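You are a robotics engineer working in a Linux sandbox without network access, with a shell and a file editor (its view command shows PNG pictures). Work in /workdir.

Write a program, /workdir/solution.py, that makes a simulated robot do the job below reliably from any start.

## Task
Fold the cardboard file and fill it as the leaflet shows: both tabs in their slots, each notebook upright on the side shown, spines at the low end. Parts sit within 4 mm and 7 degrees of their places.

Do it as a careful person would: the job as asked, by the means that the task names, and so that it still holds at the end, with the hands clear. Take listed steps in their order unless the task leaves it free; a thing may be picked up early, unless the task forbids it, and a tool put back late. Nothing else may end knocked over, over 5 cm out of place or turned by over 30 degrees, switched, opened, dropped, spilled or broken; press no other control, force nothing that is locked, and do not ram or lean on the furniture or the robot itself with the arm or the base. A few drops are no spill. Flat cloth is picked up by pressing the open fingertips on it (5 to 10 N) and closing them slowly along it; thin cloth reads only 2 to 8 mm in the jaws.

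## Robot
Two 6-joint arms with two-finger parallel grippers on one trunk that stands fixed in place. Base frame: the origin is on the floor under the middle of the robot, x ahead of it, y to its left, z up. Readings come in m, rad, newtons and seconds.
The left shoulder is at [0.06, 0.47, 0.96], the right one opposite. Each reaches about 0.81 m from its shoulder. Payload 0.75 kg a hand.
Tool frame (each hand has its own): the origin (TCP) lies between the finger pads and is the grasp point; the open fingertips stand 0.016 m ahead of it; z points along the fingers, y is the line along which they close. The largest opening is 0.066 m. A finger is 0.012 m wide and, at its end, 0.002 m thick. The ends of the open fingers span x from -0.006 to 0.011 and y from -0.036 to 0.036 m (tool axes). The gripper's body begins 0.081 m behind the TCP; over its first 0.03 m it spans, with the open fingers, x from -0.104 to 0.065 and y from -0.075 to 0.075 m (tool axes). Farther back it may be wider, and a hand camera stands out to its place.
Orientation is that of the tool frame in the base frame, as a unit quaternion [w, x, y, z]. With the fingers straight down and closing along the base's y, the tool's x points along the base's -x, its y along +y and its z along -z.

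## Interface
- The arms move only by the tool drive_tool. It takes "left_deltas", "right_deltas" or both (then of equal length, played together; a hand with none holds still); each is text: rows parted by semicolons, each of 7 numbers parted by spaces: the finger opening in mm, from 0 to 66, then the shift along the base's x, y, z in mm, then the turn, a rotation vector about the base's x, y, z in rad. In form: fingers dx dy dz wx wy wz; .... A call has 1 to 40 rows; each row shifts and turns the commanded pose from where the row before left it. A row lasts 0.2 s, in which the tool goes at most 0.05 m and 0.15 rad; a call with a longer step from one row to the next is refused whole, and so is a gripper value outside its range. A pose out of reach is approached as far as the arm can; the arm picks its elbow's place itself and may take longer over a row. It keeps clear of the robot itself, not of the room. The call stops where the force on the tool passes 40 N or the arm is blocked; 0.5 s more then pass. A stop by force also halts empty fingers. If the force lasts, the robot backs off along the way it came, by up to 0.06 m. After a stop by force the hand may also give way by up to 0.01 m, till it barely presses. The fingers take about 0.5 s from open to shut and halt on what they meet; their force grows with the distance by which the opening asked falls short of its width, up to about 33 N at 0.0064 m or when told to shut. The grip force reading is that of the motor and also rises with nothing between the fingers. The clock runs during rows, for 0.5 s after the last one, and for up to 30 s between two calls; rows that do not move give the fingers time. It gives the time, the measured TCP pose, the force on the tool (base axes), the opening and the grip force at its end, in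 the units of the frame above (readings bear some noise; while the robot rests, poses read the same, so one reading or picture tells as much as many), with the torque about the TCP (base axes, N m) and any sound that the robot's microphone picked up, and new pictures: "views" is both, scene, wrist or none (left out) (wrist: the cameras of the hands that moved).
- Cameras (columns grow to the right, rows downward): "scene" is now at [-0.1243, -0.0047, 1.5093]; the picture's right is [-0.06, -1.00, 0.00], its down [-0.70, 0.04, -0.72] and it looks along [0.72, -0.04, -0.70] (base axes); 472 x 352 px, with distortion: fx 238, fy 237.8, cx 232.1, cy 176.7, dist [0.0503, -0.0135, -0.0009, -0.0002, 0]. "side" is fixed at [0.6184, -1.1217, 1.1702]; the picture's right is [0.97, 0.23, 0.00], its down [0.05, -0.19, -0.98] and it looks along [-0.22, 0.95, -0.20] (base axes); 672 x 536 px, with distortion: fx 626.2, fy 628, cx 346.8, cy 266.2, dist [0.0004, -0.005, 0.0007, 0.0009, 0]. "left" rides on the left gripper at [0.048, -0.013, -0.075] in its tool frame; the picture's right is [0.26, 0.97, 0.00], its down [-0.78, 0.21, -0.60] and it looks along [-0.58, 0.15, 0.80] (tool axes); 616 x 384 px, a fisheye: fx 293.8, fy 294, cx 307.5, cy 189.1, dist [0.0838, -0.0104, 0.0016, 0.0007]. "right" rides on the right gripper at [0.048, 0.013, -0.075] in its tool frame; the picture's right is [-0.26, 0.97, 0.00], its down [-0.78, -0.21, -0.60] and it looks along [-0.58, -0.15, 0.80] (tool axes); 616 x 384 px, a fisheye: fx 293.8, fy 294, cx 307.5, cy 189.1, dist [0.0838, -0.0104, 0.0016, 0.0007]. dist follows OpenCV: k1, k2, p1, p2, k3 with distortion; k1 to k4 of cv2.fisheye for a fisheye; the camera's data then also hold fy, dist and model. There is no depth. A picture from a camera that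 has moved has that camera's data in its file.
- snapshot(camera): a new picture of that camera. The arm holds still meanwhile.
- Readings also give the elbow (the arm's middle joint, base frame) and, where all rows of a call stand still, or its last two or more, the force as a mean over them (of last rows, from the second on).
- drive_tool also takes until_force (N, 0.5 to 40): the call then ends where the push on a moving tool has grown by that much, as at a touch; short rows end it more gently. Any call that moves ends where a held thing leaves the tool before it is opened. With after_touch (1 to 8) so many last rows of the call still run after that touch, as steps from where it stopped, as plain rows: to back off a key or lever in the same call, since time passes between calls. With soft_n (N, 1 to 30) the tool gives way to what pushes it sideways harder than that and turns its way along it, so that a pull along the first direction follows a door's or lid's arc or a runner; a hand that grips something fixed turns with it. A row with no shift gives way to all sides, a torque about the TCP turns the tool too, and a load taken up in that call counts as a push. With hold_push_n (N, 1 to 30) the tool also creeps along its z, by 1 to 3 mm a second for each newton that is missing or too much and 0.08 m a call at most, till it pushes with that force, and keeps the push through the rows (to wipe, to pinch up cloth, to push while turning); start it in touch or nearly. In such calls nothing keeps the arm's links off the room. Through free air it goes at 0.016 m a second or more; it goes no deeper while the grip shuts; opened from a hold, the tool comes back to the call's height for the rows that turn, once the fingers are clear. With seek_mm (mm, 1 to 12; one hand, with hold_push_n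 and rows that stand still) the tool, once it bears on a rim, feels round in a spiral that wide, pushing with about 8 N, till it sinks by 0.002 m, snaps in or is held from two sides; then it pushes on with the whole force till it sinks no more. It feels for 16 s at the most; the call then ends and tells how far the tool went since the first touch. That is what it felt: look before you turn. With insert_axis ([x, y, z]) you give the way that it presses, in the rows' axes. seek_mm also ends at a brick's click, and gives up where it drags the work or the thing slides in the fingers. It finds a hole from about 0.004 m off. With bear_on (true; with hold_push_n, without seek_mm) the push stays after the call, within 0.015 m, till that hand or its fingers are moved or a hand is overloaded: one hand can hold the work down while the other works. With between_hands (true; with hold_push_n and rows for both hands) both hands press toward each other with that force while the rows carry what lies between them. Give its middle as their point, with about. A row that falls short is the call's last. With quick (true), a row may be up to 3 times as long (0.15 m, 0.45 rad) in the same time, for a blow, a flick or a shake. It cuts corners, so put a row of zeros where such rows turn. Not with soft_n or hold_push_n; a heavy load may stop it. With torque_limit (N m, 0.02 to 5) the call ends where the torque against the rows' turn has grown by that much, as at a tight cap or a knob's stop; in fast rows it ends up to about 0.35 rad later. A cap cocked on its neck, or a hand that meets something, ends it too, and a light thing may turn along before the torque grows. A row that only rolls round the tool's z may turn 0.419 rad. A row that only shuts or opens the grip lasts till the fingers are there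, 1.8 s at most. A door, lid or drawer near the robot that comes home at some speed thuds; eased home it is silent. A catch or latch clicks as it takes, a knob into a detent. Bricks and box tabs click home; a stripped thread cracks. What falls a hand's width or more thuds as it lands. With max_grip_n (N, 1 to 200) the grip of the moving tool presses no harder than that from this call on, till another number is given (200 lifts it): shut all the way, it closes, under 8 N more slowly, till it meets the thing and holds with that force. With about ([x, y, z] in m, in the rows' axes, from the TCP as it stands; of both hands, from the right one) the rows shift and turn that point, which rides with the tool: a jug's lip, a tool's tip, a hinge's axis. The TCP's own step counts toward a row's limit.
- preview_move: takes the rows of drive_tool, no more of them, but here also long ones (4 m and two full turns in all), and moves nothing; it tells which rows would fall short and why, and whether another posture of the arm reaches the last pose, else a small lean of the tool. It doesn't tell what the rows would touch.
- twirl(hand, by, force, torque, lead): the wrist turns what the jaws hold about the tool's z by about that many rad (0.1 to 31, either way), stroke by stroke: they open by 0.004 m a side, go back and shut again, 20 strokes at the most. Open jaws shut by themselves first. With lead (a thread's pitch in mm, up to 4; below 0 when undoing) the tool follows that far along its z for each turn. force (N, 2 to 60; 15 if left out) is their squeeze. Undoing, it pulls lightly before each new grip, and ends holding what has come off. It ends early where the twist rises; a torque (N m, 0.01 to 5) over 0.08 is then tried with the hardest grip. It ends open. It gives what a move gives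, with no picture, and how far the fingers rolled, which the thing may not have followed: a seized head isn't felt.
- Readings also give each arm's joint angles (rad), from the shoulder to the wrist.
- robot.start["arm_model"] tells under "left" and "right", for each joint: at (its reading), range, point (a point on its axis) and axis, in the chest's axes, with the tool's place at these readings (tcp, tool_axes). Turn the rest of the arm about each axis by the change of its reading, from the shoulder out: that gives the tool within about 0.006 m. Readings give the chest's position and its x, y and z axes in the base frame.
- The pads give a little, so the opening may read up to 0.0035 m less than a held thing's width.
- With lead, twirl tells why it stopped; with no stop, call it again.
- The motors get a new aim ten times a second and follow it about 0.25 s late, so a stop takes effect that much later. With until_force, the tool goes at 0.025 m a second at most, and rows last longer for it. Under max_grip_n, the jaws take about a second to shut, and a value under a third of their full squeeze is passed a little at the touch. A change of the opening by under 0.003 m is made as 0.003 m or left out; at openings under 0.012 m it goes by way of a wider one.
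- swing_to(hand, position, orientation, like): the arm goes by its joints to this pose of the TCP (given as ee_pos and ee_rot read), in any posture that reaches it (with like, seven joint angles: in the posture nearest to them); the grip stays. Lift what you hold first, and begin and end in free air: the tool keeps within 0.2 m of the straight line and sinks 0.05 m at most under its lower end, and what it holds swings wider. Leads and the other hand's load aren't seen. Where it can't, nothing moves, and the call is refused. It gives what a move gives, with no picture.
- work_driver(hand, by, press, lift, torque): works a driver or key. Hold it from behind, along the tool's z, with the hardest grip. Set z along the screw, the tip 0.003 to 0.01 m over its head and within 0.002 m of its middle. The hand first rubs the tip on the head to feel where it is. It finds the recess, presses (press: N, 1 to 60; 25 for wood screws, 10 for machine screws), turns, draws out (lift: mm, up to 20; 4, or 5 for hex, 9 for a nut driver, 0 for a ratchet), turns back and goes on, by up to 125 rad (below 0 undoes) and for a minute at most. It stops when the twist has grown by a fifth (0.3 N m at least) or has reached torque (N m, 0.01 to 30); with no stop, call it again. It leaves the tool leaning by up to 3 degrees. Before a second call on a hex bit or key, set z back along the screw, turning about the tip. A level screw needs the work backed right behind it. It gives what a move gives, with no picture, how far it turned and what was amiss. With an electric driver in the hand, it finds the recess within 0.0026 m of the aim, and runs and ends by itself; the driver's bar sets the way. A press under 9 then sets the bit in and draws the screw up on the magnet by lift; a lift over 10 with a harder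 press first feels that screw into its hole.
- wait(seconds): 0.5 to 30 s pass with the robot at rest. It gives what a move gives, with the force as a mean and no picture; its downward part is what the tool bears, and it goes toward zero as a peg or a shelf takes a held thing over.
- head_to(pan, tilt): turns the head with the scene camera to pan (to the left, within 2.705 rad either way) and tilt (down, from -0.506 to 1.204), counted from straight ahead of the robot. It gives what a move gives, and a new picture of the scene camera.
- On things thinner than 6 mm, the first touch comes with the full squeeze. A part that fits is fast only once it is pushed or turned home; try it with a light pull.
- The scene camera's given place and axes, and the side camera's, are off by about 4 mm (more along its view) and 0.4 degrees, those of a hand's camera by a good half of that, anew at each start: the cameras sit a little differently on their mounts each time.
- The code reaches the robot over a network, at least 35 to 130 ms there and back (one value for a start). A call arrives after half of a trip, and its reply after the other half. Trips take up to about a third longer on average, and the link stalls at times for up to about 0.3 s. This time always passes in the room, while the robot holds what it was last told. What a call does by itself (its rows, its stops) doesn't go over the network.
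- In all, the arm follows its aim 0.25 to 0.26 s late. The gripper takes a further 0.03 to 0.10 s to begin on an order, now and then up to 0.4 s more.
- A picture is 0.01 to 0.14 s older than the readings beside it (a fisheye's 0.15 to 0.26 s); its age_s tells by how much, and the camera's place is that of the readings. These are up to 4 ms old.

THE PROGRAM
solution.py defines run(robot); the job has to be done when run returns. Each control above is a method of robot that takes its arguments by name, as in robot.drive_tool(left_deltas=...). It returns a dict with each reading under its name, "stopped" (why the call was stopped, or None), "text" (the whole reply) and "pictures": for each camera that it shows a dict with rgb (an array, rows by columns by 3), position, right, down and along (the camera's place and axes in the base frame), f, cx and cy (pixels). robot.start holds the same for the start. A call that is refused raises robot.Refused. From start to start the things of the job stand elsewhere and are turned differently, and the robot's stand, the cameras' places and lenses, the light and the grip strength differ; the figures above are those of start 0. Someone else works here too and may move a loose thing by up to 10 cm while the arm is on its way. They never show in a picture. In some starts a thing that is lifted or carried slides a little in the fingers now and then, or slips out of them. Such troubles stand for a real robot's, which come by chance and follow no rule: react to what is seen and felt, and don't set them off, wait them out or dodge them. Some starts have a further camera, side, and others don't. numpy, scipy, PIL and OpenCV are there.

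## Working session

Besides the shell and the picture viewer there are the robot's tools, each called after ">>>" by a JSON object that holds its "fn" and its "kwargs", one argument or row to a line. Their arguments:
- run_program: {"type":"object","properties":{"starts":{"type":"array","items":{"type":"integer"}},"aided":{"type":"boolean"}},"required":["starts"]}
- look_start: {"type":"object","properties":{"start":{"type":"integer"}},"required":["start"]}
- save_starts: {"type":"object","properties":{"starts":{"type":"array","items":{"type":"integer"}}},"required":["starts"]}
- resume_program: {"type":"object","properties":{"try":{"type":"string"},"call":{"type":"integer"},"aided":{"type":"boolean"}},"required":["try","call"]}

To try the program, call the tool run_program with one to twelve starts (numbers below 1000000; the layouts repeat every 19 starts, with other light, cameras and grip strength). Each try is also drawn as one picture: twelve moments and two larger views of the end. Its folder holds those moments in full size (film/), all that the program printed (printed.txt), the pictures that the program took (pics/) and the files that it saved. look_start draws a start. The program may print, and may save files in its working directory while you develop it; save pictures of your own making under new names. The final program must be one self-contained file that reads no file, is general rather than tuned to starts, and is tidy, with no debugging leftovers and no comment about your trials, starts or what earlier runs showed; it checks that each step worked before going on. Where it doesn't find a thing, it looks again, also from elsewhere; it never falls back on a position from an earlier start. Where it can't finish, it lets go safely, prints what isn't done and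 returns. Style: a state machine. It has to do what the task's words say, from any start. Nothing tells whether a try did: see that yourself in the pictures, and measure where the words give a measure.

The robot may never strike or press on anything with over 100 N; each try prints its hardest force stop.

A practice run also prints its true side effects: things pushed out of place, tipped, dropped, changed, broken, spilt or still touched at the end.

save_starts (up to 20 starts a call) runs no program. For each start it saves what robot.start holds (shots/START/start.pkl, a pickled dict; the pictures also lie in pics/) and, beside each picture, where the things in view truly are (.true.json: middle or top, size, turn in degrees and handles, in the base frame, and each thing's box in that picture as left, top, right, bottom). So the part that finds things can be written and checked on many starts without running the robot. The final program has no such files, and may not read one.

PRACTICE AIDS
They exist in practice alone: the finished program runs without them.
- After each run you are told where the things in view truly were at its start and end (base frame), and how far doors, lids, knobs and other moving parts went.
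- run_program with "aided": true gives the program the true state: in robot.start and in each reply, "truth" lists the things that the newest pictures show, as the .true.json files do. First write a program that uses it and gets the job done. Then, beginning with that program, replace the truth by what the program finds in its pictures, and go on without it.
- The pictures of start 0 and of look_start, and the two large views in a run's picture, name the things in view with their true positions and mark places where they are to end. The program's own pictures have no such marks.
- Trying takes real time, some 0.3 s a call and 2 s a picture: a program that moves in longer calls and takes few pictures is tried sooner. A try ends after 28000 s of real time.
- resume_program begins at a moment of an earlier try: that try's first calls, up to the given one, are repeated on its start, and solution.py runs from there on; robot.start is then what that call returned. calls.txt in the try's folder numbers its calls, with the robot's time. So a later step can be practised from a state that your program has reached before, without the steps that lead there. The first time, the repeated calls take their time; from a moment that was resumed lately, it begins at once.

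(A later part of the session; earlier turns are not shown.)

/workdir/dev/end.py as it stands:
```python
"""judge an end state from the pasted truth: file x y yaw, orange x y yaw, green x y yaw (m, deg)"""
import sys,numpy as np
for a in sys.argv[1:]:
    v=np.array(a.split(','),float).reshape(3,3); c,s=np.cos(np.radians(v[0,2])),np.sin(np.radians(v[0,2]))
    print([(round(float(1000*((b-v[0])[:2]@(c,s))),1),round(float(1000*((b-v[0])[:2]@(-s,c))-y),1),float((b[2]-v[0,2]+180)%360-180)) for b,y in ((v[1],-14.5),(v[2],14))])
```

>>> {"fn": "run_program", "kwargs": {
  "starts": [460,461,462,463,464,465,466,467,468,469,470,471]
}}

```text
start 460: the program ran to its end; ended at 1633 s after 883 calls; force stops 0; side effects: none; picture: runs/109_start460/film.png
truly, at the start (base frame, m): cardboard file middle [0.415, 0.301, 0.741], turned -108.0 degrees; orange notebook middle [0.38, -0.111, 0.842], turned -25.0 degrees; green notebook middle [0.349, -0.176, 0.855], turned -25.0 degrees; notebook rack middle [0.364, -0.143, 0.775], turned -115.0 degrees; cardboard file tall inner wall middle [0.325, 0.031, 0.741], turned to -0.0 degrees (shut 90.0, open 0.0); cardboard file tall wall top middle [0.345, 0.091, 0.741], turned to -0.0 degrees (shut 90.0, open 0.0); cardboard file first side middle [0.334, 0.316, 0.741], turned to -0.0 degrees (shut 90.0, open 0.0); cardboard file second side middle [0.489, 0.264, 0.741], turned to -0.0 degrees (shut 90.0, open 0.0); cardboard file first side low ear middle [0.394, 0.421, 0.741], turned to 0.0 degrees (shut 90.0, open 0.0); cardboard file tall outer wall middle [0.365, 0.151, 0.741], turned to 0.0 degrees (shut 90.0, open 0.0); cardboard file low outer wall middle [0.455, 0.421, 0.741], turned to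 0.0 degrees (shut 90.0, open 0.0); cardboard file first side tall ear middle [0.296, 0.227, 0.741], turned to 0.0 degrees (shut 90.0, open 0.0); cardboard file second side low ear middle [0.505, 0.384, 0.741], turned to 0.0 degrees (shut 90.0, open 0.0); cardboard file low wall top middle [0.466, 0.452, 0.741], turned to -0.0 degrees (shut 90.0, open 0.0); cardboard file second side tall ear middle [0.466, 0.17, 0.741], turned to 0.0 degrees (shut 90.0, open 0.0); cardboard file low inner wall middle [0.476, 0.482, 0.741], turned to -0.0 degrees (shut 90.0, open 0.0)
truly, at the end (base frame, m): cardboard file middle [0.316, 0.019, 0.741], turned 20.0 degrees; orange notebook middle [0.32, 0.005, 0.835], turned 21.0 degrees; green notebook middle [0.311, 0.033, 0.848], turned 21.0 degrees; blue plug middle [0.482, -0.579, 0.746], turned 0.0 degrees; green plug middle [0.58, -0.577, 0.746], turned 0.0 degrees; green plug middle [0.632, -0.585, 0.746], turned 0.0 degrees
truly, parts that move: cardboard file tall inner wall turns from 90 (shut) to 0 (open) degrees: -0 at the start, -0.1 to 98.6 on the way, 85 at the end; cardboard file tall wall top turns from 90 (shut) to 0 (open) degrees: -0 at the start, -0.2 to 156.6 on the way, 94.6 at the end; cardboard file first side turns from 90 (shut) to 0 (open) degrees: -0 at the start, -0 to 120.8 on the way, 90.6 at the end; cardboard file second side turns from 90 (shut) to 0 (open) degrees: -0 at the start, -0 to 122.6 on the way, 90.4 at the end; cardboard file first side low ear turns from 90 (shut) to 0 (open) degrees: 0 at the start, 0 to 120.3 on the way, 89 at the end; cardboard file tall outer wall turns from 90 (shut) to 0 (open) degrees: 0 at the start, -1.1 to 90.9 on the way, 89.8 at the end; cardboard file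 low outer wall turns from 90 (shut) to 0 (open) degrees: 0 at the start, -3.2 to 100.6 on the way, 89.5 at the end; cardboard file first side tall ear turns from 90 (shut) to 0 (open) degrees: 0 at the start, 0 to 119.4 on the way, 89 at the end
The file is folded and filled.

start 461: the program ran to its end; ended at 1867 s after 1040 calls; force stops 0; side effects: none; picture: runs/109_start461/film.png
truly, at the start (base frame, m): cardboard file middle [0.419, 0.108, 0.741], turned -96.0 degrees; orange notebook middle [0.377, -0.295, 0.842], turned -5.0 degrees; green notebook middle [0.371, -0.367, 0.855], turned -5.0 degrees; cardboard file first side middle [0.337, 0.105, 0.741], turned to -0.0 degrees (shut 90.0, open 0.0); cardboard file first side tall ear middle [0.319, 0.01, 0.741], turned to 0.0 degrees (shut 90.0, open 0.0); cardboard file tall outer wall middle [0.403, -0.049, 0.741], turned to 0.0 degrees (shut 90.0, open 0.0); cardboard file second side middle [0.499, 0.088, 0.741], turned to -0.0 degrees (shut 90.0, open 0.0); cardboard file first side low ear middle [0.372, 0.22, 0.741], turned to 0.0 degrees (shut 90.0, open 0.0); cardboard file second side tall ear middle [0.498, -0.008, 0.741], turned to 0.0 degrees (shut 90.0, open 0.0); cardboard file tall wall top middle [0.397, -0.113, 0.741], turned to -0.0 degrees (shut 90.0, open 0.0); cardboard file low outer wall middle [0.432, 0.234, 0.741], turned to 0.0 degrees (shut 90.0, open 0.0); cardboard file second side low ear middle [0.488, 0.209, 0.741], turned to 0.0 degrees (shut 90.0, open 0.0); notebook rack middle [0.374, -0.331, 0.775], turned -95.0 degrees; cardboard file low wall top middle [0.435, 0.266, 0.741], turned to -0.0 degrees (shut 90.0, open 0.0); cardboard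 file tall inner wall middle [0.391, -0.175, 0.741], turned to -0.0 degrees (shut 90.0, open 0.0); cardboard file low inner wall middle [0.438, 0.297, 0.741], turned to -0.0 degrees (shut 90.0, open 0.0)
truly, at the end (base frame, m): cardboard file middle [0.293, 0.006, 0.741], turned 110.0 degrees; orange notebook middle [0.307, 0.01, 0.835], turned 111.0 degrees; green notebook middle [0.281, 0.001, 0.848], turned 110.0 degrees; notebook rack middle [0.374, -0.331, 0.775], turned -95.0 degrees
truly, parts that move: cardboard file first side turns from 90 (shut) to 0 (open) degrees: -0 at the start, -0 to 122.1 on the way, 90.6 at the end; cardboard file first side tall ear turns from 90 (shut) to 0 (open) degrees: 0 at the start, -3.2 to 118.4 on the way, 89 at the end; cardboard file tall outer wall turns from 90 (shut) to 0 (open) degrees: 0 at the start, -0.9 to 90.9 on the way, 89.8 at the end; cardboard file second side turns from 90 (shut) to 0 (open) degrees: -0 at the start, -0 to 123.7 on the way, 90.3 at the end; cardboard file first side low ear turns from 90 (shut) to 0 (open) degrees: 0 at the start, 0 to 120.5 on the way, 89 at the end; cardboard file second side tall ear turns from 90 (shut) to 0 (open) degrees: 0 at the start, 0 to 117.2 on the way, 89 at the end; cardboard file tall wall top turns from 90 (shut) to 0 (open) degrees: -0 at the start, -0.1 to 156.7 on the way, 92.9 at the end; cardboard file low outer wall turns from 90 (shut) to 0 (open) degrees: 0 at the start, -2.6 to 97.8 on the way, 89.5 at the end
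Trouble: the green notebook does not go into the file
The file is folded and filled.

start 462: the program ran to its end; ended at 1651 s after 908 calls; force stops 0; side effects: none; picture: runs/109_start462/film.png
truly, at the start (base frame, m): cardboard file middle [0.438, 0.364, 0.741], turned -109.0 degrees; orange notebook middle [0.391, -0.088, 0.842], turned -34.0 degrees; green notebook middle [0.35, -0.148, 0.855], turned -34.0 degrees; notebook rack middle [0.37, -0.118, 0.775], turned -124.0 degrees; cardboard file first side middle [0.357, 0.38, 0.741], turned to -0.0 degrees (shut 90.0, open 0.0); cardboard file first side tall ear middle [0.317, 0.292, 0.741], turned to 0.0 degrees (shut 90.0, open 0.0); cardboard file tall inner wall middle [0.344, 0.096, 0.741], turned to -0.0 degrees (shut 90.0, open 0.0); cardboard file tall outer wall middle [0.386, 0.215, 0.741], turned to 0.0 degrees (shut 90.0, open 0.0); cardboard file second side middle [0.511, 0.327, 0.741], turned to -0.0 degrees (shut 90.0, open 0.0); cardboard file first side low ear middle [0.418, 0.485, 0.741], turned to 0.0 degrees (shut 90.0, open 0.0); cardboard file second side tall ear middle [0.487, 0.233, 0.741], turned to 0.0 degrees (shut 90.0, open 0.0); cardboard file low outer wall middle [0.479, 0.484, 0.741], turned to 0.0 degrees (shut 90.0, open 0.0); cardboard file tall wall top middle [0.365, 0.155, 0.741], turned to -0.0 degrees (shut 90.0, open 0.0); cardboard file second side low ear middle [0.528, 0.447, 0.741], turned to 0.0 degrees (shut 90.0, open 0.0); cardboard file low wall top middle [0.49, 0.515, 0.741], turned to -0.0 degrees (shut 90.0, open 0.0); cardboard file low inner wall middle [0.5, 0.544, 0.741], turned to -0.0 degrees (shut 90.0, open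 0.0)
truly, at the end (base frame, m): cardboard file middle [0.298, 0.039, 0.741], turned 60.0 degrees; orange notebook middle [0.31, 0.033, 0.835], turned 60.0 degrees; green notebook middle [0.286, 0.045, 0.848], turned 61.0 degrees; blue plug middle [0.532, -0.529, 0.746], turned 0.0 degrees; green plug middle [0.63, -0.527, 0.746], turned 0.0 degrees; cardboard file tall wall top middle [0.345, 0.121, 0.863], turned to 81.6 degrees (shut 90.0, open 0.0); green plug middle [0.682, -0.535, 0.746], turned 0.0 degrees
truly, parts that move: cardboard file first side turns from 90 (shut) to 0 (open) degrees: -0 at the start, -0 to 121.7 on the way, 89.4 at the end; cardboard file first side tall ear turns from 90 (shut) to 0 (open) degrees: 0 at the start, 0 to 119.6 on the way, 89.1 at the end; cardboard file tall inner wall turns from 90 (shut) to 0 (open) degrees: -0 at the start, -0.2 to 101.1 on the way, 98.1 at the end; cardboard file tall outer wall turns from 90 (shut) to 0 (open) degrees: 0 at the start, -0.9 to 90.7 on the way, 89.8 at the end; cardboard file second side turns from 90 (shut) to 0 (open) degrees: -0 at the start, -0 to 124.5 on the way, 90.6 at the end; cardboard file first side low ear turns from 90 (shut) to 0 (open) degrees: 0 at the start, 0 to 120.7 on the way, 89 at the end; cardboard file second side tall ear turns from 90 (shut) to 0 (open) degrees: 0 at the start, -0.8 to 116.3 on the way, 89.1 at the end; cardboard file low outer wall turns from 90 (shut) to 0 (open) degrees: 0 at the start, -1.3 to 97.3 on the way, 89.5 at the end
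The file is folded and filled.

start 463: the program ran to its end; ended at 1560 s after 870 calls; force stops 0; side effects: none; picture: runs/109_start463/film.png
truly, at the start (base frame, m): cardboard file middle [0.38, 0.31, 0.741], turned -78.0 degrees; orange notebook middle [0.413, -0.097, 0.842], turned -30.0 degrees; green notebook middle [0.377, -0.159, 0.855], turned -30.0 degrees; notebook rack middle [0.395, -0.128, 0.775], turned -120.0 degrees; cardboard file second side middle [0.463, 0.315, 0.741], turned to -0.0 degrees (shut 90.0, open 0.0); cardboard file first side middle [0.303, 0.282, 0.741], turned to -0.0 degrees (shut 90.0, open 0.0); cardboard file tall inner wall middle [0.437, 0.032, 0.741], turned to -0.0 degrees (shut 90.0, open 0.0); cardboard file second side low ear middle [0.416, 0.427, 0.741], turned to 0.0 degrees (shut 90.0, open 0.0); cardboard file low outer wall middle [0.355, 0.434, 0.741], turned to 0.0 degrees (shut 90.0, open 0.0); cardboard file first side low ear middle [0.301, 0.403, 0.741], turned to 0.0 degrees (shut 90.0, open 0.0); cardboard file second side tall ear middle [0.49, 0.223, 0.741], turned to 0.0 degrees (shut 90.0, open 0.0); cardboard file low wall top middle [0.348, 0.466, 0.741], turned to -0.0 degrees (shut 90.0, open 0.0); cardboard file tall wall top middle [0.425, 0.093, 0.741], turned to -0.0 degrees (shut 90.0, open 0.0); cardboard file first side tall ear middle [0.314, 0.187, 0.741], turned to 0.0 degrees (shut 90.0, open 0.0); cardboard file tall outer wall middle [0.412, 0.155, 0.741], turned to 0.0 degrees (shut 90.0, open 0.0); cardboard file low inner wall middle [0.342, 0.497, 0.741], turned to -0.0 degrees (shut 90.0, open 0.0)
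truly, at the end (base frame, m): cardboard file middle [0.265, 0.021, 0.741], turned 80.0 degrees; orange notebook middle [0.281, 0.02, 0.835], turned 81.0 degrees; green notebook middle [0.252, 0.025, 0.848], turned 81.0 degrees; blue plug middle [0.432, -0.529, 0.746], turned 0.0 degrees; green plug middle [0.53, -0.527, 0.746], turned 0.0 degrees; green plug middle [0.582, -0.535, 0.746], turned 0.0 degrees; file leaflet middle [0.65, 0.247, 0.873], turned -86.0 degrees
truly, parts that move: cardboard file second side turns from 90 (shut) to 0 (open) degrees: -0 at the start, -0 to 124.5 on the way, 90.4 at the end; cardboard file first side turns from 90 (shut) to 0 (open) degrees: -0 at the start, -0 to 121.4 on the way, 90.6 at the end; cardboard file tall inner wall turns from 90 (shut) to 0 (open) degrees: -0 at the start, -0.2 to 97.4 on the way, 93.6 at the end; cardboard file second side low ear turns from 90 (shut) to 0 (open) degrees: 0 at the start, 0 to 113.8 on the way, 89 at the end; cardboard file low outer wall turns from 90 (shut) to 0 (open) degrees: 0 at the start, -4.2 to 96.2 on the way, 89.5 at the end; cardboard file first side low ear turns from 90 (shut) to 0 (open) degrees: 0 at the start, 0 to 121.4 on the way, 89 at the end; cardboard file second side tall ear turns from 90 (shut) to 0 (open) degrees: 0 at the start, -2.9 to 115.2 on the way, 89 at the end; cardboard file low wall top turns from 90 (shut) to 0 (open) degrees: -0 at the start, -0.3 to 124.2 on the way, 86.8 at the end
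The file is folded and filled.

start 464: the program ran to its end; ended at 1761 s after 988 calls; force stops 0; side effects: none; picture: runs/109_start464/film.png
truly, at the start (base frame, m): cardboard file middle [0.306, 0.155, 0.741], turned -50.0 degrees; orange notebook middle [0.618, -0.105, 0.842], turned 55.0 degrees; green notebook middle [0.676, -0.147, 0.855], turned 55.0 degrees; cardboard file second side middle [0.376, 0.199, 0.741], turned to -0.0 degrees (shut 90.0, open 0.0); cardboard file first side middle [0.251, 0.094, 0.741], turned to -0.0 degrees (shut 90.0, open 0.0); cardboard file second side low ear middle [0.282, 0.275, 0.741], turned to 0.0 degrees (shut 90.0, open 0.0); cardboard file low outer wall middle [0.225, 0.252, 0.741], turned to 0.0 degrees (shut 90.0, open 0.0); cardboard file first side low ear middle [0.193, 0.2, 0.741], turned to 0.0 degrees (shut 90.0, open 0.0); cardboard file second side tall ear middle [0.444, 0.131, 0.741], turned to 0.0 degrees (shut 90.0, open 0.0); cardboard file low wall top middle [0.204, 0.277, 0.741], turned to -0.0 degrees (shut 90.0, open 0.0); cardboard file first side tall ear middle [0.306, 0.015, 0.741], turned to 0.0 degrees (shut 90.0, open 0.0); cardboard file tall outer wall middle [0.408, 0.034, 0.741], turned to 0.0 degrees (shut 90.0, open 0.0); cardboard file low inner wall middle [0.184, 0.301, 0.741], turned to -0.0 degrees (shut 90.0, open 0.0); cardboard file tall wall top middle [0.449, -0.015, 0.741], turned to -0.0 degrees (shut 90.0, open 0.0); file leaflet middle [0.599, 0.359, 0.873], turned -54.0 degrees; cardboard file tall inner wall middle [0.489, -0.063, 0.741], turned to -0.0 degrees (shut 90.0, open 0.0)
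truly, at the end (base frame, m): cardboard file middle [0.365, 0.01, 0.741], turned 9.0 degrees; orange notebook middle [0.368, -0.002, 0.835], turned 10.0 degrees; green notebook middle [0.363, 0.027, 0.848], turned 10.0 degrees; file leaflet middle [0.599, 0.359, 0.873], turned -54.0 degrees; blue cloth middle [0.389, 0.672, 0.761], its own corners [[0.342, 0.766, 0.741], [0.367, 0.656, 0.741], [0.441, 0.544, 0.741], [0.426, 0.773, 0.744]], 24% lying open
truly, parts that move: cardboard file second side turns from 90 (shut) to 0 (open) degrees: -0 at the start, -0 to 124.7 on the way, 85.6 at the end; cardboard file first side turns from 90 (shut) to 0 (open) degrees: -0 at the start, -0 to 120.3 on the way, 90.5 at the end; cardboard file second side low ear turns from 90 (shut) to 0 (open) degrees: 0 at the start, 0 to 116.9 on the way, 89 at the end; cardboard file low outer wall turns from 90 (shut) to 0 (open) degrees: 0 at the start, -3.9 to 97.4 on the way, 89.5 at the end; cardboard file first side low ear turns from 90 (shut) to 0 (open) degrees: 0 at the start, 0 to 113.7 on the way, 89 at the end; cardboard file second side tall ear turns from 90 (shut) to 0 (open) degrees: 0 at the start, 0 to 118.5 on the way, 89 at the end; cardboard file low wall top turns from 90 (shut) to 0 (open) degrees: -0 at the start, -0.4 to 139.4 on the way, 82.3 at the end; cardboard file first side tall ear turns from 90 (shut) to 0 (open) degrees: 0 at the start, 0 to 117.1 on the way, 89 at the end
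The file is folded and filled.

start 465: the program ran to its end; ended at 1690 s after 928 calls; force stops 1, the hardest at 43 N; side effects: none; picture: runs/109_start465/film.png
truly, at the start (base frame, m): cardboard file middle [0.349, 0.27, 0.741], turned -73.0 degrees; orange notebook middle [0.61, -0.061, 0.842], turned 23.0 degrees; green notebook middle [0.638, -0.128, 0.855], turned 23.0 degrees; cardboard file first side middle [0.274, 0.235, 0.741], turned to -0.0 degrees (shut 90.0, open 0.0); cardboard file second side middle [0.43, 0.283, 0.741], turned to -0.0 degrees (shut 90.0, open 0.0); cardboard file first side tall ear middle [0.294, 0.141, 0.741], turned to 0.0 degrees (shut 90.0, open 0.0); cardboard file first side low ear middle [0.261, 0.356, 0.741], turned to 0.0 degrees (shut 90.0, open 0.0); cardboard file low outer wall middle [0.312, 0.391, 0.741], turned to 0.0 degrees (shut 90.0, open 0.0); cardboard file second side low ear middle [0.373, 0.39, 0.741], turned to 0.0 degrees (shut 90.0, open 0.0); cardboard file second side tall ear middle [0.466, 0.194, 0.741], turned to 0.0 degrees (shut 90.0, open 0.0); cardboard file tall outer wall middle [0.395, 0.119, 0.741], turned to 0.0 degrees (shut 90.0, open 0.0); cardboard file low wall top middle [0.302, 0.422, 0.741], turned to -0.0 degrees (shut 90.0, open 0.0); cardboard file low inner wall middle [0.293, 0.452, 0.741], turned to -0.0 degrees (shut 90.0, open 0.0); cardboard file tall wall top middle [0.414, 0.058, 0.741], turned to -0.0 degrees (shut 90.0, open 0.0); file leaflet middle [0.636, 0.4, 0.873], turned -46.0 degrees; cardboard file tall inner wall middle [0.432, -0.002, 0.741], turned to -0.0 degrees (shut 90.0, open 0.0)
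truly, at the end (base frame, m): cardboard file middle [0.376, 0.002, 0.741], turned 19.0 degrees; orange notebook middle [0.38, -0.01, 0.835], turned 19.0 degrees; green notebook middle [0.371, 0.016, 0.848], turned 19.0 degrees; file leaflet middle [0.636, 0.4, 0.873], turned -46.0 degrees; blue cloth middle [0.389, 0.743, 0.761], its own corners [[0.342, 0.836, 0.741], [0.367, 0.726, 0.741], [0.441, 0.614, 0.741], [0.426, 0.844, 0.744]], 24% lying open
truly, parts that move: cardboard file first side turns from 90 (shut) to 0 (open) degrees: -0 at the start, -0 to 121.6 on the way, 90.6 at the end; cardboard file second side turns from 90 (shut) to 0 (open) degrees: -0 at the start, -0 to 119.8 on the way, 90.3 at the end; cardboard file first side tall ear turns from 90 (shut) to 0 (open) degrees: 0 at the start, 0 to 118 on the way, 89 at the end; cardboard file first side low ear turns from 90 (shut) to 0 (open) degrees: 0 at the start, 0 to 118 on the way, 89 at the end; cardboard file low outer wall turns from 90 (shut) to 0 (open) degrees: 0 at the start, -4.5 to 97.9 on the way, 89.5 at the end; cardboard file second side low ear turns from 90 (shut) to 0 (open) degrees: 0 at the start, 0 to 116.2 on the way, 89 at the end; cardboard file second side tall ear turns from 90 (shut) to 0 (open) degrees: 0 at the start, 0 to 110.9 on the way, 89 at the end; cardboard file tall outer wall turns from 90 (shut) to 0 (open) degrees: 0 at the start, -1.2 to 90 on the way, 89.8 at the end
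Trouble: what the hand came for does not look as it did
The file is folded and filled.

start 466: the program ran to its end; ended at 1768 s after 943 calls; force stops 1, the hardest at 40 N; side effects: none; picture: runs/109_start466/film.png
truly, at the start (base frame, m): cardboard file middle [0.516, 0.28, 0.741], turned -122.0 degrees; orange notebook middle [0.426, -0.148, 0.842], turned 24.0 degrees; green notebook middle [0.456, -0.213, 0.855], turned 24.0 degrees; blue plug middle [0.582, -0.579, 0.746], turned 0.0 degrees; cardboard file first side tall ear middle [0.383, 0.237, 0.741], turned to 0.0 degrees (shut 90.0, open 0.0); cardboard file tall wall top middle [0.398, 0.092, 0.741], turned to -0.0 degrees (shut 90.0, open 0.0); cardboard file tall outer wall middle [0.432, 0.146, 0.741], turned to 0.0 degrees (shut 90.0, open 0.0); cardboard file tall inner wall middle [0.365, 0.039, 0.741], turned to -0.0 degrees (shut 90.0, open 0.0); cardboard file first side middle [0.441, 0.314, 0.741], turned to -0.0 degrees (shut 90.0, open 0.0); cardboard file second side tall ear middle [0.535, 0.141, 0.741], turned to 0.0 degrees (shut 90.0, open 0.0); green plug middle [0.68, -0.577, 0.746], turned 0.0 degrees; cardboard file second side middle [0.579, 0.227, 0.741], turned to -0.0 degrees (shut 90.0, open 0.0)
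truly, at the end (base frame, m): cardboard file middle [0.34, -0.006, 0.741], turned 90.0 degrees; orange notebook middle [0.354, -0.005, 0.835], turned 90.0 degrees; green notebook middle [0.325, -0.006, 0.848], turned 90.0 degrees; blue plug middle [0.582, -0.579, 0.746], turned 0.0 degrees
truly, parts that move: cardboard file first side tall ear turns from 90 (shut) to 0 (open) degrees: 0 at the start, -0.4 to 118.6 on the way, 89 at the end; cardboard file tall wall top turns from 90 (shut) to 0 (open) degrees: -0 at the start, -0.1 to 156.9 on the way, 94.4 at the end; cardboard file tall outer wall turns from 90 (shut) to 0 (open) degrees: 0 at the start, -0.9 to 90.8 on the way, 89.8 at the end; cardboard file tall inner wall turns from 90 (shut) to 0 (open) degrees: -0 at the start, -0.1 to 100.3 on the way, 85.2 at the end; cardboard file first side turns from 90 (shut) to 0 (open) degrees: -0 at the start, -0 to 121.6 on the way, 90.6 at the end; cardboard file second side tall ear turns from 90 (shut) to 0 (open) degrees: 0 at the start, 0 to 117.7 on the way, 89 at the end; cardboard file second side turns from 90 (shut) to 0 (open) degrees: -0 at the start, -0 to 123.1 on the way, 90.5 at the end; cardboard file first side low ear turns from 90 (shut) to 0 (open) degrees: 0 at the start, 0 to 121.3 on the way, 89 at the end
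Trouble: the right arm was stopped on its way
The file is folded and filled.

start 467: the program ran to its end; ended at 1672 s after 928 calls; force stops 0; side effects: none; picture: runs/109_start467/film.png
truly, at the start (base frame, m): cardboard file middle [0.373, 0.308, 0.741], turned -109.0 degrees; orange notebook middle [0.428, -0.084, 0.842], turned -30.0 degrees; green notebook middle [0.393, -0.146, 0.855], turned -30.0 degrees; notebook rack middle [0.411, -0.115, 0.775], turned -120.0 degrees; cardboard file tall inner wall middle [0.279, 0.039, 0.741], turned to -0.0 degrees (shut 90.0, open 0.0); cardboard file tall wall top middle [0.3, 0.099, 0.741], turned to -0.0 degrees (shut 90.0, open 0.0); cardboard file tall outer wall middle [0.321, 0.159, 0.741], turned to 0.0 degrees (shut 90.0, open 0.0); cardboard file second side middle [0.446, 0.271, 0.741], turned to -0.0 degrees (shut 90.0, open 0.0); cardboard file second side low ear middle [0.463, 0.39, 0.741], turned to 0.0 degrees (shut 90.0, open 0.0); cardboard file low outer wall middle [0.414, 0.428, 0.741], turned to 0.0 degrees (shut 90.0, open 0.0); cardboard file second side tall ear middle [0.422, 0.177, 0.741], turned to 0.0 degrees (shut 90.0, open 0.0); file leaflet middle [0.662, 0.267, 0.873], turned -81.0 degrees; cardboard file first side low ear middle [0.352, 0.429, 0.741], turned to 0.0 degrees (shut 90.0, open 0.0); cardboard file first side middle [0.292, 0.324, 0.741], turned to -0.0 degrees (shut 90.0, open 0.0); cardboard file low wall top middle [0.425, 0.458, 0.741], turned to -0.0 degrees (shut 90.0, open 0.0); cardboard file low inner wall middle [0.435, 0.488, 0.741], turned to -0.0 degrees (shut 90.0, open 0.0)
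truly, at the end (base frame, m): cardboard file middle [0.337, 0.086, 0.741], turned 40.0 degrees; orange notebook middle [0.347, 0.074, 0.835], turned 41.0 degrees; green notebook middle [0.327, 0.097, 0.848], turned 41.0 degrees; blue plug middle [0.432, -0.529, 0.746], turned 0.0 degrees; green plug middle [0.53, -0.527, 0.746], turned 0.0 degrees; green plug middle [0.582, -0.535, 0.746], turned 0.0 degrees; cardboard file tall wall top middle [0.409, 0.147, 0.862], turned to 94.9 degrees (shut 90.0, open 0.0); file leaflet middle [0.662, 0.267, 0.873], turned -81.0 degrees; cardboard file second side tall ear middle [0.398, 0.161, 0.8], turned to 89.0 degrees (shut 90.0, open 0.0)
truly, parts that move: cardboard file tall inner wall turns from 90 (shut) to 0 (open) degrees: -0 at the start, -0.2 to 98.4 on the way, 84.8 at the end; cardboard file tall wall top turns from 90 (shut) to 0 (open) degrees: -0 at the start, -0.2 to 156.9 on the way, 94.9 at the end; cardboard file tall outer wall turns from 90 (shut) to 0 (open) degrees: 0 at the start, -1 to 90.8 on the way, 89.8 at the end; cardboard file second side turns from 90 (shut) to 0 (open) degrees: -0 at the start, -0 to 125.5 on the way, 90.4 at the end; cardboard file second side low ear turns from 90 (shut) to 0 (open) degrees: 0 at the start, 0 to 117.5 on the way, 89 at the end; cardboard file low outer wall turns from 90 (shut) to 0 (open) degrees: 0 at the start, -3.6 to 96.5 on the way, 89.5 at the end; cardboard file second side tall ear turns from 90 (shut) to 0 (open) degrees: 0 at the start, -2.6 to 118.9 on the way, 89 at the end; cardboard file first side low ear turns from 90 (shut) to 0 (open) degrees: 0 at the start, 0 to 120.7 on the way, 89 at the end
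The file is folded and filled.

start 468: the program ran to its end; ended at 1596 s after 878 calls; force stops 0; side effects: none; picture: runs/109_start468/film.png
truly, at the start (base frame, m): cardboard file middle [0.368, 0.283, 0.741], turned -107.0 degrees; orange notebook middle [0.339, -0.138, 0.842], turned 1.0 degrees; green notebook middle [0.34, -0.21, 0.855], turned 1.0 degrees; notebook rack middle [0.339, -0.174, 0.775], turned -89.0 degrees; cardboard file tall inner wall middle [0.283, 0.012, 0.741], turned to -0.0 degrees (shut 90.0, open 0.0); cardboard file tall wall top middle [0.302, 0.071, 0.741], turned to -0.0 degrees (shut 90.0, open 0.0); cardboard file second side tall ear middle [0.422, 0.154, 0.741], turned to 0.0 degrees (shut 90.0, open 0.0); cardboard file second side middle [0.443, 0.248, 0.741], turned to -0.0 degrees (shut 90.0, open 0.0); cardboard file tall outer wall middle [0.321, 0.132, 0.741], turned to -0.0 degrees (shut 90.0, open 0.0); cardboard file first side tall ear middle [0.25, 0.207, 0.741], turned to 0.0 degrees (shut 90.0, open 0.0); cardboard file first side middle [0.287, 0.296, 0.741], turned to -0.0 degrees (shut 90.0, open 0.0); cardboard file second side low ear middle [0.456, 0.368, 0.741], turned to 0.0 degrees (shut 90.0, open 0.0); cardboard file first side low ear middle [0.344, 0.403, 0.741], turned to 0.0 degrees (shut 90.0, open 0.0); cardboard file low outer wall middle [0.406, 0.404, 0.741], turned to 0.0 degrees (shut 90.0, open 0.0); cardboard file low wall top middle [0.416, 0.435, 0.741], turned to -0.0 degrees (shut 90.0, open 0.0); cardboard file low inner wall middle [0.425, 0.465, 0.741], turned to -0.0 degrees (shut 90.0, open 0.0)
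truly, at the end (base frame, m): cardboard file middle [0.283, 0.01, 0.741], turned 100.0 degrees; orange notebook middle [0.299, 0.013, 0.835], turned 100.0 degrees; green notebook middle [0.268, 0.008, 0.848], turned 100.0 degrees; blue plug middle [0.482, -0.579, 0.746], turned 0.0 degrees; green plug middle [0.58, -0.577, 0.746], turned 0.0 degrees; green plug middle [0.632, -0.585, 0.746], turned 0.0 degrees
truly, parts that move: cardboard file tall inner wall turns from 90 (shut) to 0 (open) degrees: -0 at the start, -0.2 to 98.7 on the way, 95.2 at the end; cardboard file tall wall top turns from 90 (shut) to 0 (open) degrees: -0 at the start, -0.2 to 157 on the way, 84.5 at the end; cardboard file second side tall ear turns from 90 (shut) to 0 (open) degrees: 0 at the start, -0.5 to 116.8 on the way, 89 at the end; cardboard file second side turns from 90 (shut) to 0 (open) degrees: -0 at the start, -0 to 123.4 on the way, 90.6 at the end; cardboard file tall outer wall turns from 90 (shut) to 0 (open) degrees: -0 at the start, -0.9 to 91 on the way, 89.8 at the end; cardboard file first side tall ear turns from 90 (shut) to 0 (open) degrees: 0 at the start, -1.8 to 119 on the way, 89 at the end; cardboard file first side turns from 90 (shut) to 0 (open) degrees: -0 at the start, -0 to 121.6 on the way, 89.7 at the end; cardboard file second side low ear turns from 90 (shut) to 0 (open) degrees: 0 at the start, 0 to 109.2 on the way, 89 at the end
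The file is folded and filled.

start 469: the program ran to its end; ended at 1639 s after 894 calls; force stops 0; side effects: none; picture: runs/109_start469/film.png
truly, at the start (base frame, m): cardboard file middle [0.403, 0.194, 0.741], turned -73.0 degrees; orange notebook middle [0.687, -0.124, 0.842], turned 24.0 degrees; green notebook middle [0.716, -0.19, 0.855], turned 24.0 degrees; cardboard file first side middle [0.328, 0.159, 0.741], turned to -0.0 degrees (shut 90.0, open 0.0); cardboard file first side tall ear middle [0.348, 0.065, 0.741], turned to 0.0 degrees (shut 90.0, open 0.0); cardboard file tall outer wall middle [0.449, 0.043, 0.741], turned to 0.0 degrees (shut 90.0, open 0.0); cardboard file first side low ear middle [0.316, 0.279, 0.741], turned to 0.0 degrees (shut 90.0, open 0.0); cardboard file second side middle [0.484, 0.206, 0.741], turned to -0.0 degrees (shut 90.0, open 0.0); cardboard file second side tall ear middle [0.52, 0.117, 0.741], turned to 0.0 degrees (shut 90.0, open 0.0); cardboard file low outer wall middle [0.366, 0.315, 0.741], turned to 0.0 degrees (shut 90.0, open 0.0); cardboard file tall wall top middle [0.467, -0.019, 0.741], turned to -0.0 degrees (shut 90.0, open 0.0); cardboard file second side low ear middle [0.428, 0.313, 0.741], turned to 0.0 degrees (shut 90.0, open 0.0); cardboard file low wall top middle [0.357, 0.346, 0.741], turned to -0.0 degrees (shut 90.0, open 0.0); cardboard file tall inner wall middle [0.485, -0.078, 0.741], turned to -0.0 degrees (shut 90.0, open 0.0); cardboard file low inner wall middle [0.348, 0.376, 0.741], turned to -0.0 degrees (shut 90.0, open 0.0)
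truly, at the end (base frame, m): cardboard file middle [0.397, -0.006, 0.741], turned 20.0 degrees; orange notebook middle [0.401, -0.02, 0.835], turned 20.0 degrees; green notebook middle [0.391, 0.009, 0.848], turned 21.0 degrees; file leaflet middle [0.689, 0.343, 0.873], turned -49.0 degrees; blue cloth middle [0.459, 0.672, 0.761], its own corners [[0.413, 0.766, 0.741], [0.438, 0.656, 0.741], [0.512, 0.544, 0.741], [0.497, 0.773, 0.744]], 24% lying open
truly, parts that move: cardboard file first side turns from 90 (shut) to 0 (open) degrees: -0 at the start, -0 to 122.8 on the way, 90.6 at the end; cardboard file first side tall ear turns from 90 (shut) to 0 (open) degrees: 0 at the start, -0.7 to 118.8 on the way, 89 at the end; cardboard file tall outer wall turns from 90 (shut) to 0 (open) degrees: 0 at the start, -1.6 to 90.3 on the way, 89.8 at the end; cardboard file first side low ear turns from 90 (shut) to 0 (open) degrees: 0 at the start, 0 to 116.4 on the way, 89 at the end; cardboard file second side turns from 90 (shut) to 0 (open) degrees: -0 at the start, -0 to 123 on the way, 90.2 at the end; cardboard file second side tall ear turns from 90 (shut) to 0 (open) degrees: 0 at the start, 0 to 110.8 on the way, 89 at the end; cardboard file low outer wall turns from 90 (shut) to 0 (open) degrees: 0 at the start, -1.4 to 97.8 on the way, 89.5 at the end; cardboard file tall wall top turns from 90 (shut) to 0 (open) degrees: -0 at the start, -0.1 to 157.3 on the way, 87.2 at the end
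Trouble: what the hand came for does not look as it did
The file is folded and filled.

start 470: the program ran to its end; ended at 1855 s after 987 calls; force stops 1, the hardest at 43 N; side effects: none; picture: runs/109_start470/film.png
truly, at the start (base frame, m): cardboard file middle [0.361, 0.247, 0.741], turned -67.0 degrees; orange notebook middle [0.625, -0.119, 0.842], turned 39.0 degrees; green notebook middle [0.67, -0.175, 0.855], turned 39.0 degrees; cardboard file first side middle [0.291, 0.204, 0.741], turned to -0.0 degrees (shut 90.0, open 0.0); cardboard file first side tall ear middle [0.321, 0.113, 0.741], turned to 0.0 degrees (shut 90.0, open 0.0); cardboard file first side low ear middle [0.265, 0.322, 0.741], turned to 0.0 degrees (shut 90.0, open 0.0); cardboard file tall outer wall middle [0.424, 0.102, 0.741], turned to 0.0 degrees (shut 90.0, open 0.0); cardboard file second side middle [0.441, 0.269, 0.741], turned to -0.0 degrees (shut 90.0, open 0.0); cardboard file low outer wall middle [0.311, 0.363, 0.741], turned to 0.0 degrees (shut 90.0, open 0.0); cardboard file second side tall ear middle [0.486, 0.184, 0.741], turned to 0.0 degrees (shut 90.0, open 0.0); cardboard file second side low ear middle [0.373, 0.369, 0.741], turned to 0.0 degrees (shut 90.0, open 0.0); cardboard file tall wall top middle [0.449, 0.043, 0.741], turned to -0.0 degrees (shut 90.0, open 0.0); cardboard file low wall top middle [0.298, 0.393, 0.741], turned to -0.0 degrees (shut 90.0, open 0.0); cardboard file low inner wall middle [0.286, 0.422, 0.741], turned to -0.0 degrees (shut 90.0, open 0.0); cardboard file tall inner wall middle [0.474, -0.014, 0.741], turned to -0.0 degrees (shut 90.0, open 0.0)
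truly, at the end (base frame, m): cardboard file middle [0.35, 0.091, 0.741], turned 91.0 degrees; orange notebook middle [0.363, 0.091, 0.835], turned 91.0 degrees; green notebook middle [0.336, 0.09, 0.848], turned 90.0 degrees; file leaflet middle [0.645, 0.373, 0.873], turned -36.0 degrees; cardboard file tall wall top middle [0.349, 0.186, 0.862], turned to 94.6 degrees (shut 90.0, open 0.0); blue cloth middle [0.424, 0.707, 0.761], its own corners [[0.378, 0.801, 0.741], [0.402, 0.691, 0.741], [0.477, 0.579, 0.741], [0.462, 0.808, 0.744]], 24% lying open; cardboard file tall outer wall middle [0.349, 0.189, 0.802], turned to 89.8 degrees (shut 90.0, open 0.0); cardboard file first side tall ear middle [0.366, 0.186, 0.8], turned to 89.0 degrees (shut 90.0, open 0.0); cardboard file tall inner wall middle [0.349, 0.182, 0.803], turned to 85.1 degrees (shut 90.0, open 0.0); cardboard file second side tall ear middle [0.331, 0.185, 0.8], turned to 89.0 degrees (shut 90.0, open 0.0)
truly, parts that move: cardboard file first side turns from 90 (shut) to 0 (open) degrees: -0 at the start, -0 to 121.8 on the way, 90.5 at the end; cardboard file first side tall ear turns from 90 (shut) to 0 (open) degrees: 0 at the start, -0.3 to 117 on the way, 89 at the end; cardboard file first side low ear turns from 90 (shut) to 0 (open) degrees: 0 at the start, 0 to 117.2 on the way, 89 at the end; cardboard file tall outer wall turns from 90 (shut) to 0 (open) degrees: 0 at the start, -1.3 to 90.9 on the way, 89.8 at the end; cardboard file second side turns from 90 (shut) to 0 (open) degrees: -0 at the start, -0 to 123.7 on the way, 90.4 at the end; cardboard file low outer wall turns from 90 (shut) to 0 (open) degrees: 0 at the start, -2.6 to 96.8 on the way, 89.5 at the end;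 cardboard file second side tall ear turns from 90 (shut) to 0 (open) degrees: 0 at the start, 0 to 116.6 on the way, 89 at the end; cardboard file second side low ear turns from 90 (shut) to 0 (open) degrees: 0 at the start, 0 to 116.9 on the way, 89 at the end
The file is folded and filled.

start 471: the program ran to its end; ended at 1704 s after 947 calls; force stops 2, the hardest at 41 N; side effects: none; picture: runs/109_start471/film.png
truly, at the start (base frame, m): cardboard file middle [0.361, 0.37, 0.741], turned -85.0 degrees; orange notebook middle [0.398, -0.095, 0.842], turned 6.0 degrees; green notebook middle [0.405, -0.167, 0.855], turned 6.0 degrees; notebook rack middle [0.401, -0.131, 0.775], turned -84.0 degrees; cardboard file tall inner wall middle [0.387, 0.087, 0.741], turned to -0.0 degrees (shut 90.0, open 0.0); cardboard file tall wall top middle [0.381, 0.149, 0.741], turned to -0.0 degrees (shut 90.0, open 0.0); cardboard file tall outer wall middle [0.375, 0.213, 0.741], turned to 0.0 degrees (shut 90.0, open 0.0); cardboard file first side tall ear middle [0.281, 0.255, 0.741], turned to 0.0 degrees (shut 90.0, open 0.0); cardboard file first side middle [0.28, 0.351, 0.741], turned to -0.0 degrees (shut 90.0, open 0.0); cardboard file second side tall ear middle [0.46, 0.271, 0.741], turned to 0.0 degrees (shut 90.0, open 0.0); cardboard file second side middle [0.443, 0.366, 0.741], turned to -0.0 degrees (shut 90.0, open 0.0); file leaflet middle [0.653, 0.28, 0.873], turned -97.0 degrees; cardboard file first side low ear middle [0.292, 0.472, 0.741], turned to 0.0 degrees (shut 90.0, open 0.0); cardboard file second side low ear middle [0.409, 0.482, 0.741], turned to 0.0 degrees (shut 90.0, open 0.0); cardboard file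 low outer wall middle [0.349, 0.496, 0.741], turned to 0.0 degrees (shut 90.0, open 0.0)
truly, at the end (base frame, m): cardboard file middle [0.279, 0.026, 0.741], turned 70.0 degrees; orange notebook middle [0.293, 0.022, 0.835], turned 71.0 degrees; green notebook middle [0.265, 0.032, 0.848], turned 71.0 degrees; blue plug middle [0.432, -0.529, 0.746], turned 0.0 degrees; green plug middle [0.53, -0.527, 0.746], turned 0.0 degrees; green plug middle [0.582, -0.535, 0.746], turned 0.0 degrees; file leaflet middle [0.653, 0.28, 0.873], turned -97.0 degrees
truly, parts that move: cardboard file tall inner wall turns from 90 (shut) to 0 (open) degrees: -0 at the start, -0 to 100 on the way, 94.3 at the end; cardboard file tall wall top turns from 90 (shut) to 0 (open) degrees: -0 at the start, -0.1 to 156.8 on the way, 85.4 at the end; cardboard file tall outer wall turns from 90 (shut) to 0 (open) degrees: 0 at the start, -1.1 to 90.8 on the way, 89.8 at the end; cardboard file first side tall ear turns from 90 (shut) to 0 (open) degrees: 0 at the start, 0 to 119.5 on the way, 89 at the end; cardboard file first side turns from 90 (shut) to 0 (open) degrees: -0 at the start, -0 to 119.8 on the way, 90.6 at the end; cardboard file second side tall ear turns from 90 (shut) to 0 (open) degrees: 0 at the start, 0 to 117.5 on the way, 89 at the end; cardboard file second side turns from 90 (shut) to 0 (open) degrees: -0 at the start, -0.1 to 123.7 on the way, 90 at the end; cardboard file first side low ear turns from 90 (shut) to 0 (open) degrees: 0 at the start, 0 to 120.6 on the way, 89 at the end
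The file is folded and filled.
```

```bash
cd /workdir; md5sum solution.py; python3 dev/end.py \
.316,.019,20,.32,.005,21,.311,.033,21 \
.293,.006,110,.307,.01,111,.281,.001,110 \
.298,.039,60,.31,.033,60,.286,.045,61 \
.265,.021,80,.281,.02,81,.252,.025,81 \
.365,.01,9,.368,-.002,10,.363,.027,10 \
.376,.002,19,.38,-.01,19,.371,.016,19 \
.34,-.006,90,.354,-.005,90,.325,-.006,90 \
.337,.086,40,.347,.074,41,.327,.097,41 \
.283,.01,100,.299,.013,100,.268,.008,100 \
.397,-.006,20,.401,-.02,20,.391,.009,21 \
.35,.091,91,.363,.091,91,.336,.09,90 \
.279,.026,70,.293,.022,71,.265,.032,71; ls runs/109_start464 runs/109_start464/film
```

```text
9f27e78a60e937800398e2b604458f85  solution.py
[(-1.0, -0.0, 1.0), (0.1, 0.9, 1.0)]
[(-1.0, -0.0, 1.0), (-0.6, -1.0, 0.0)]
[(0.8, 1.1, 0.0), (-0.8, -0.6, 1.0)]
[(1.8, -1.4, 1.0), (1.7, -0.5, 1.0)]
[(1.1, 2.2, 1.0), (0.7, 3.1, 1.0)]
[(-0.1, 1.9, 0.0), (-0.2, 0.9, 0.0)]
[(1.0, 0.5, 0.0), (-0.0, 1.0, 0.0)]
[(-0.1, -1.1, 1.0), (-0.6, 0.9, 1.0)]
[(0.2, -1.8, 0.0), (0.6, 1.1, 0.0)]
[(-1.0, -0.0, 0.0), (-0.5, 2.1, 1.0)]
[(-0.2, 1.5, 0.0), (-0.8, 0.0, -1.0)]
[(1.0, -0.0, 1.0), (0.8, 1.2, 1.0)]
runs/109_start464:
calls.txt
film
film.png
pics
printed.txt
solution.py

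runs/109_start464/film:
00_0s.png
01_86s.png
02_178s.png
03_327s.png
04_547s.png
05_672s.png
06_817s.png
07_1010s.png
08_1217s.png
09_1451s.png
10_1630s.png
11_1761s.png
```

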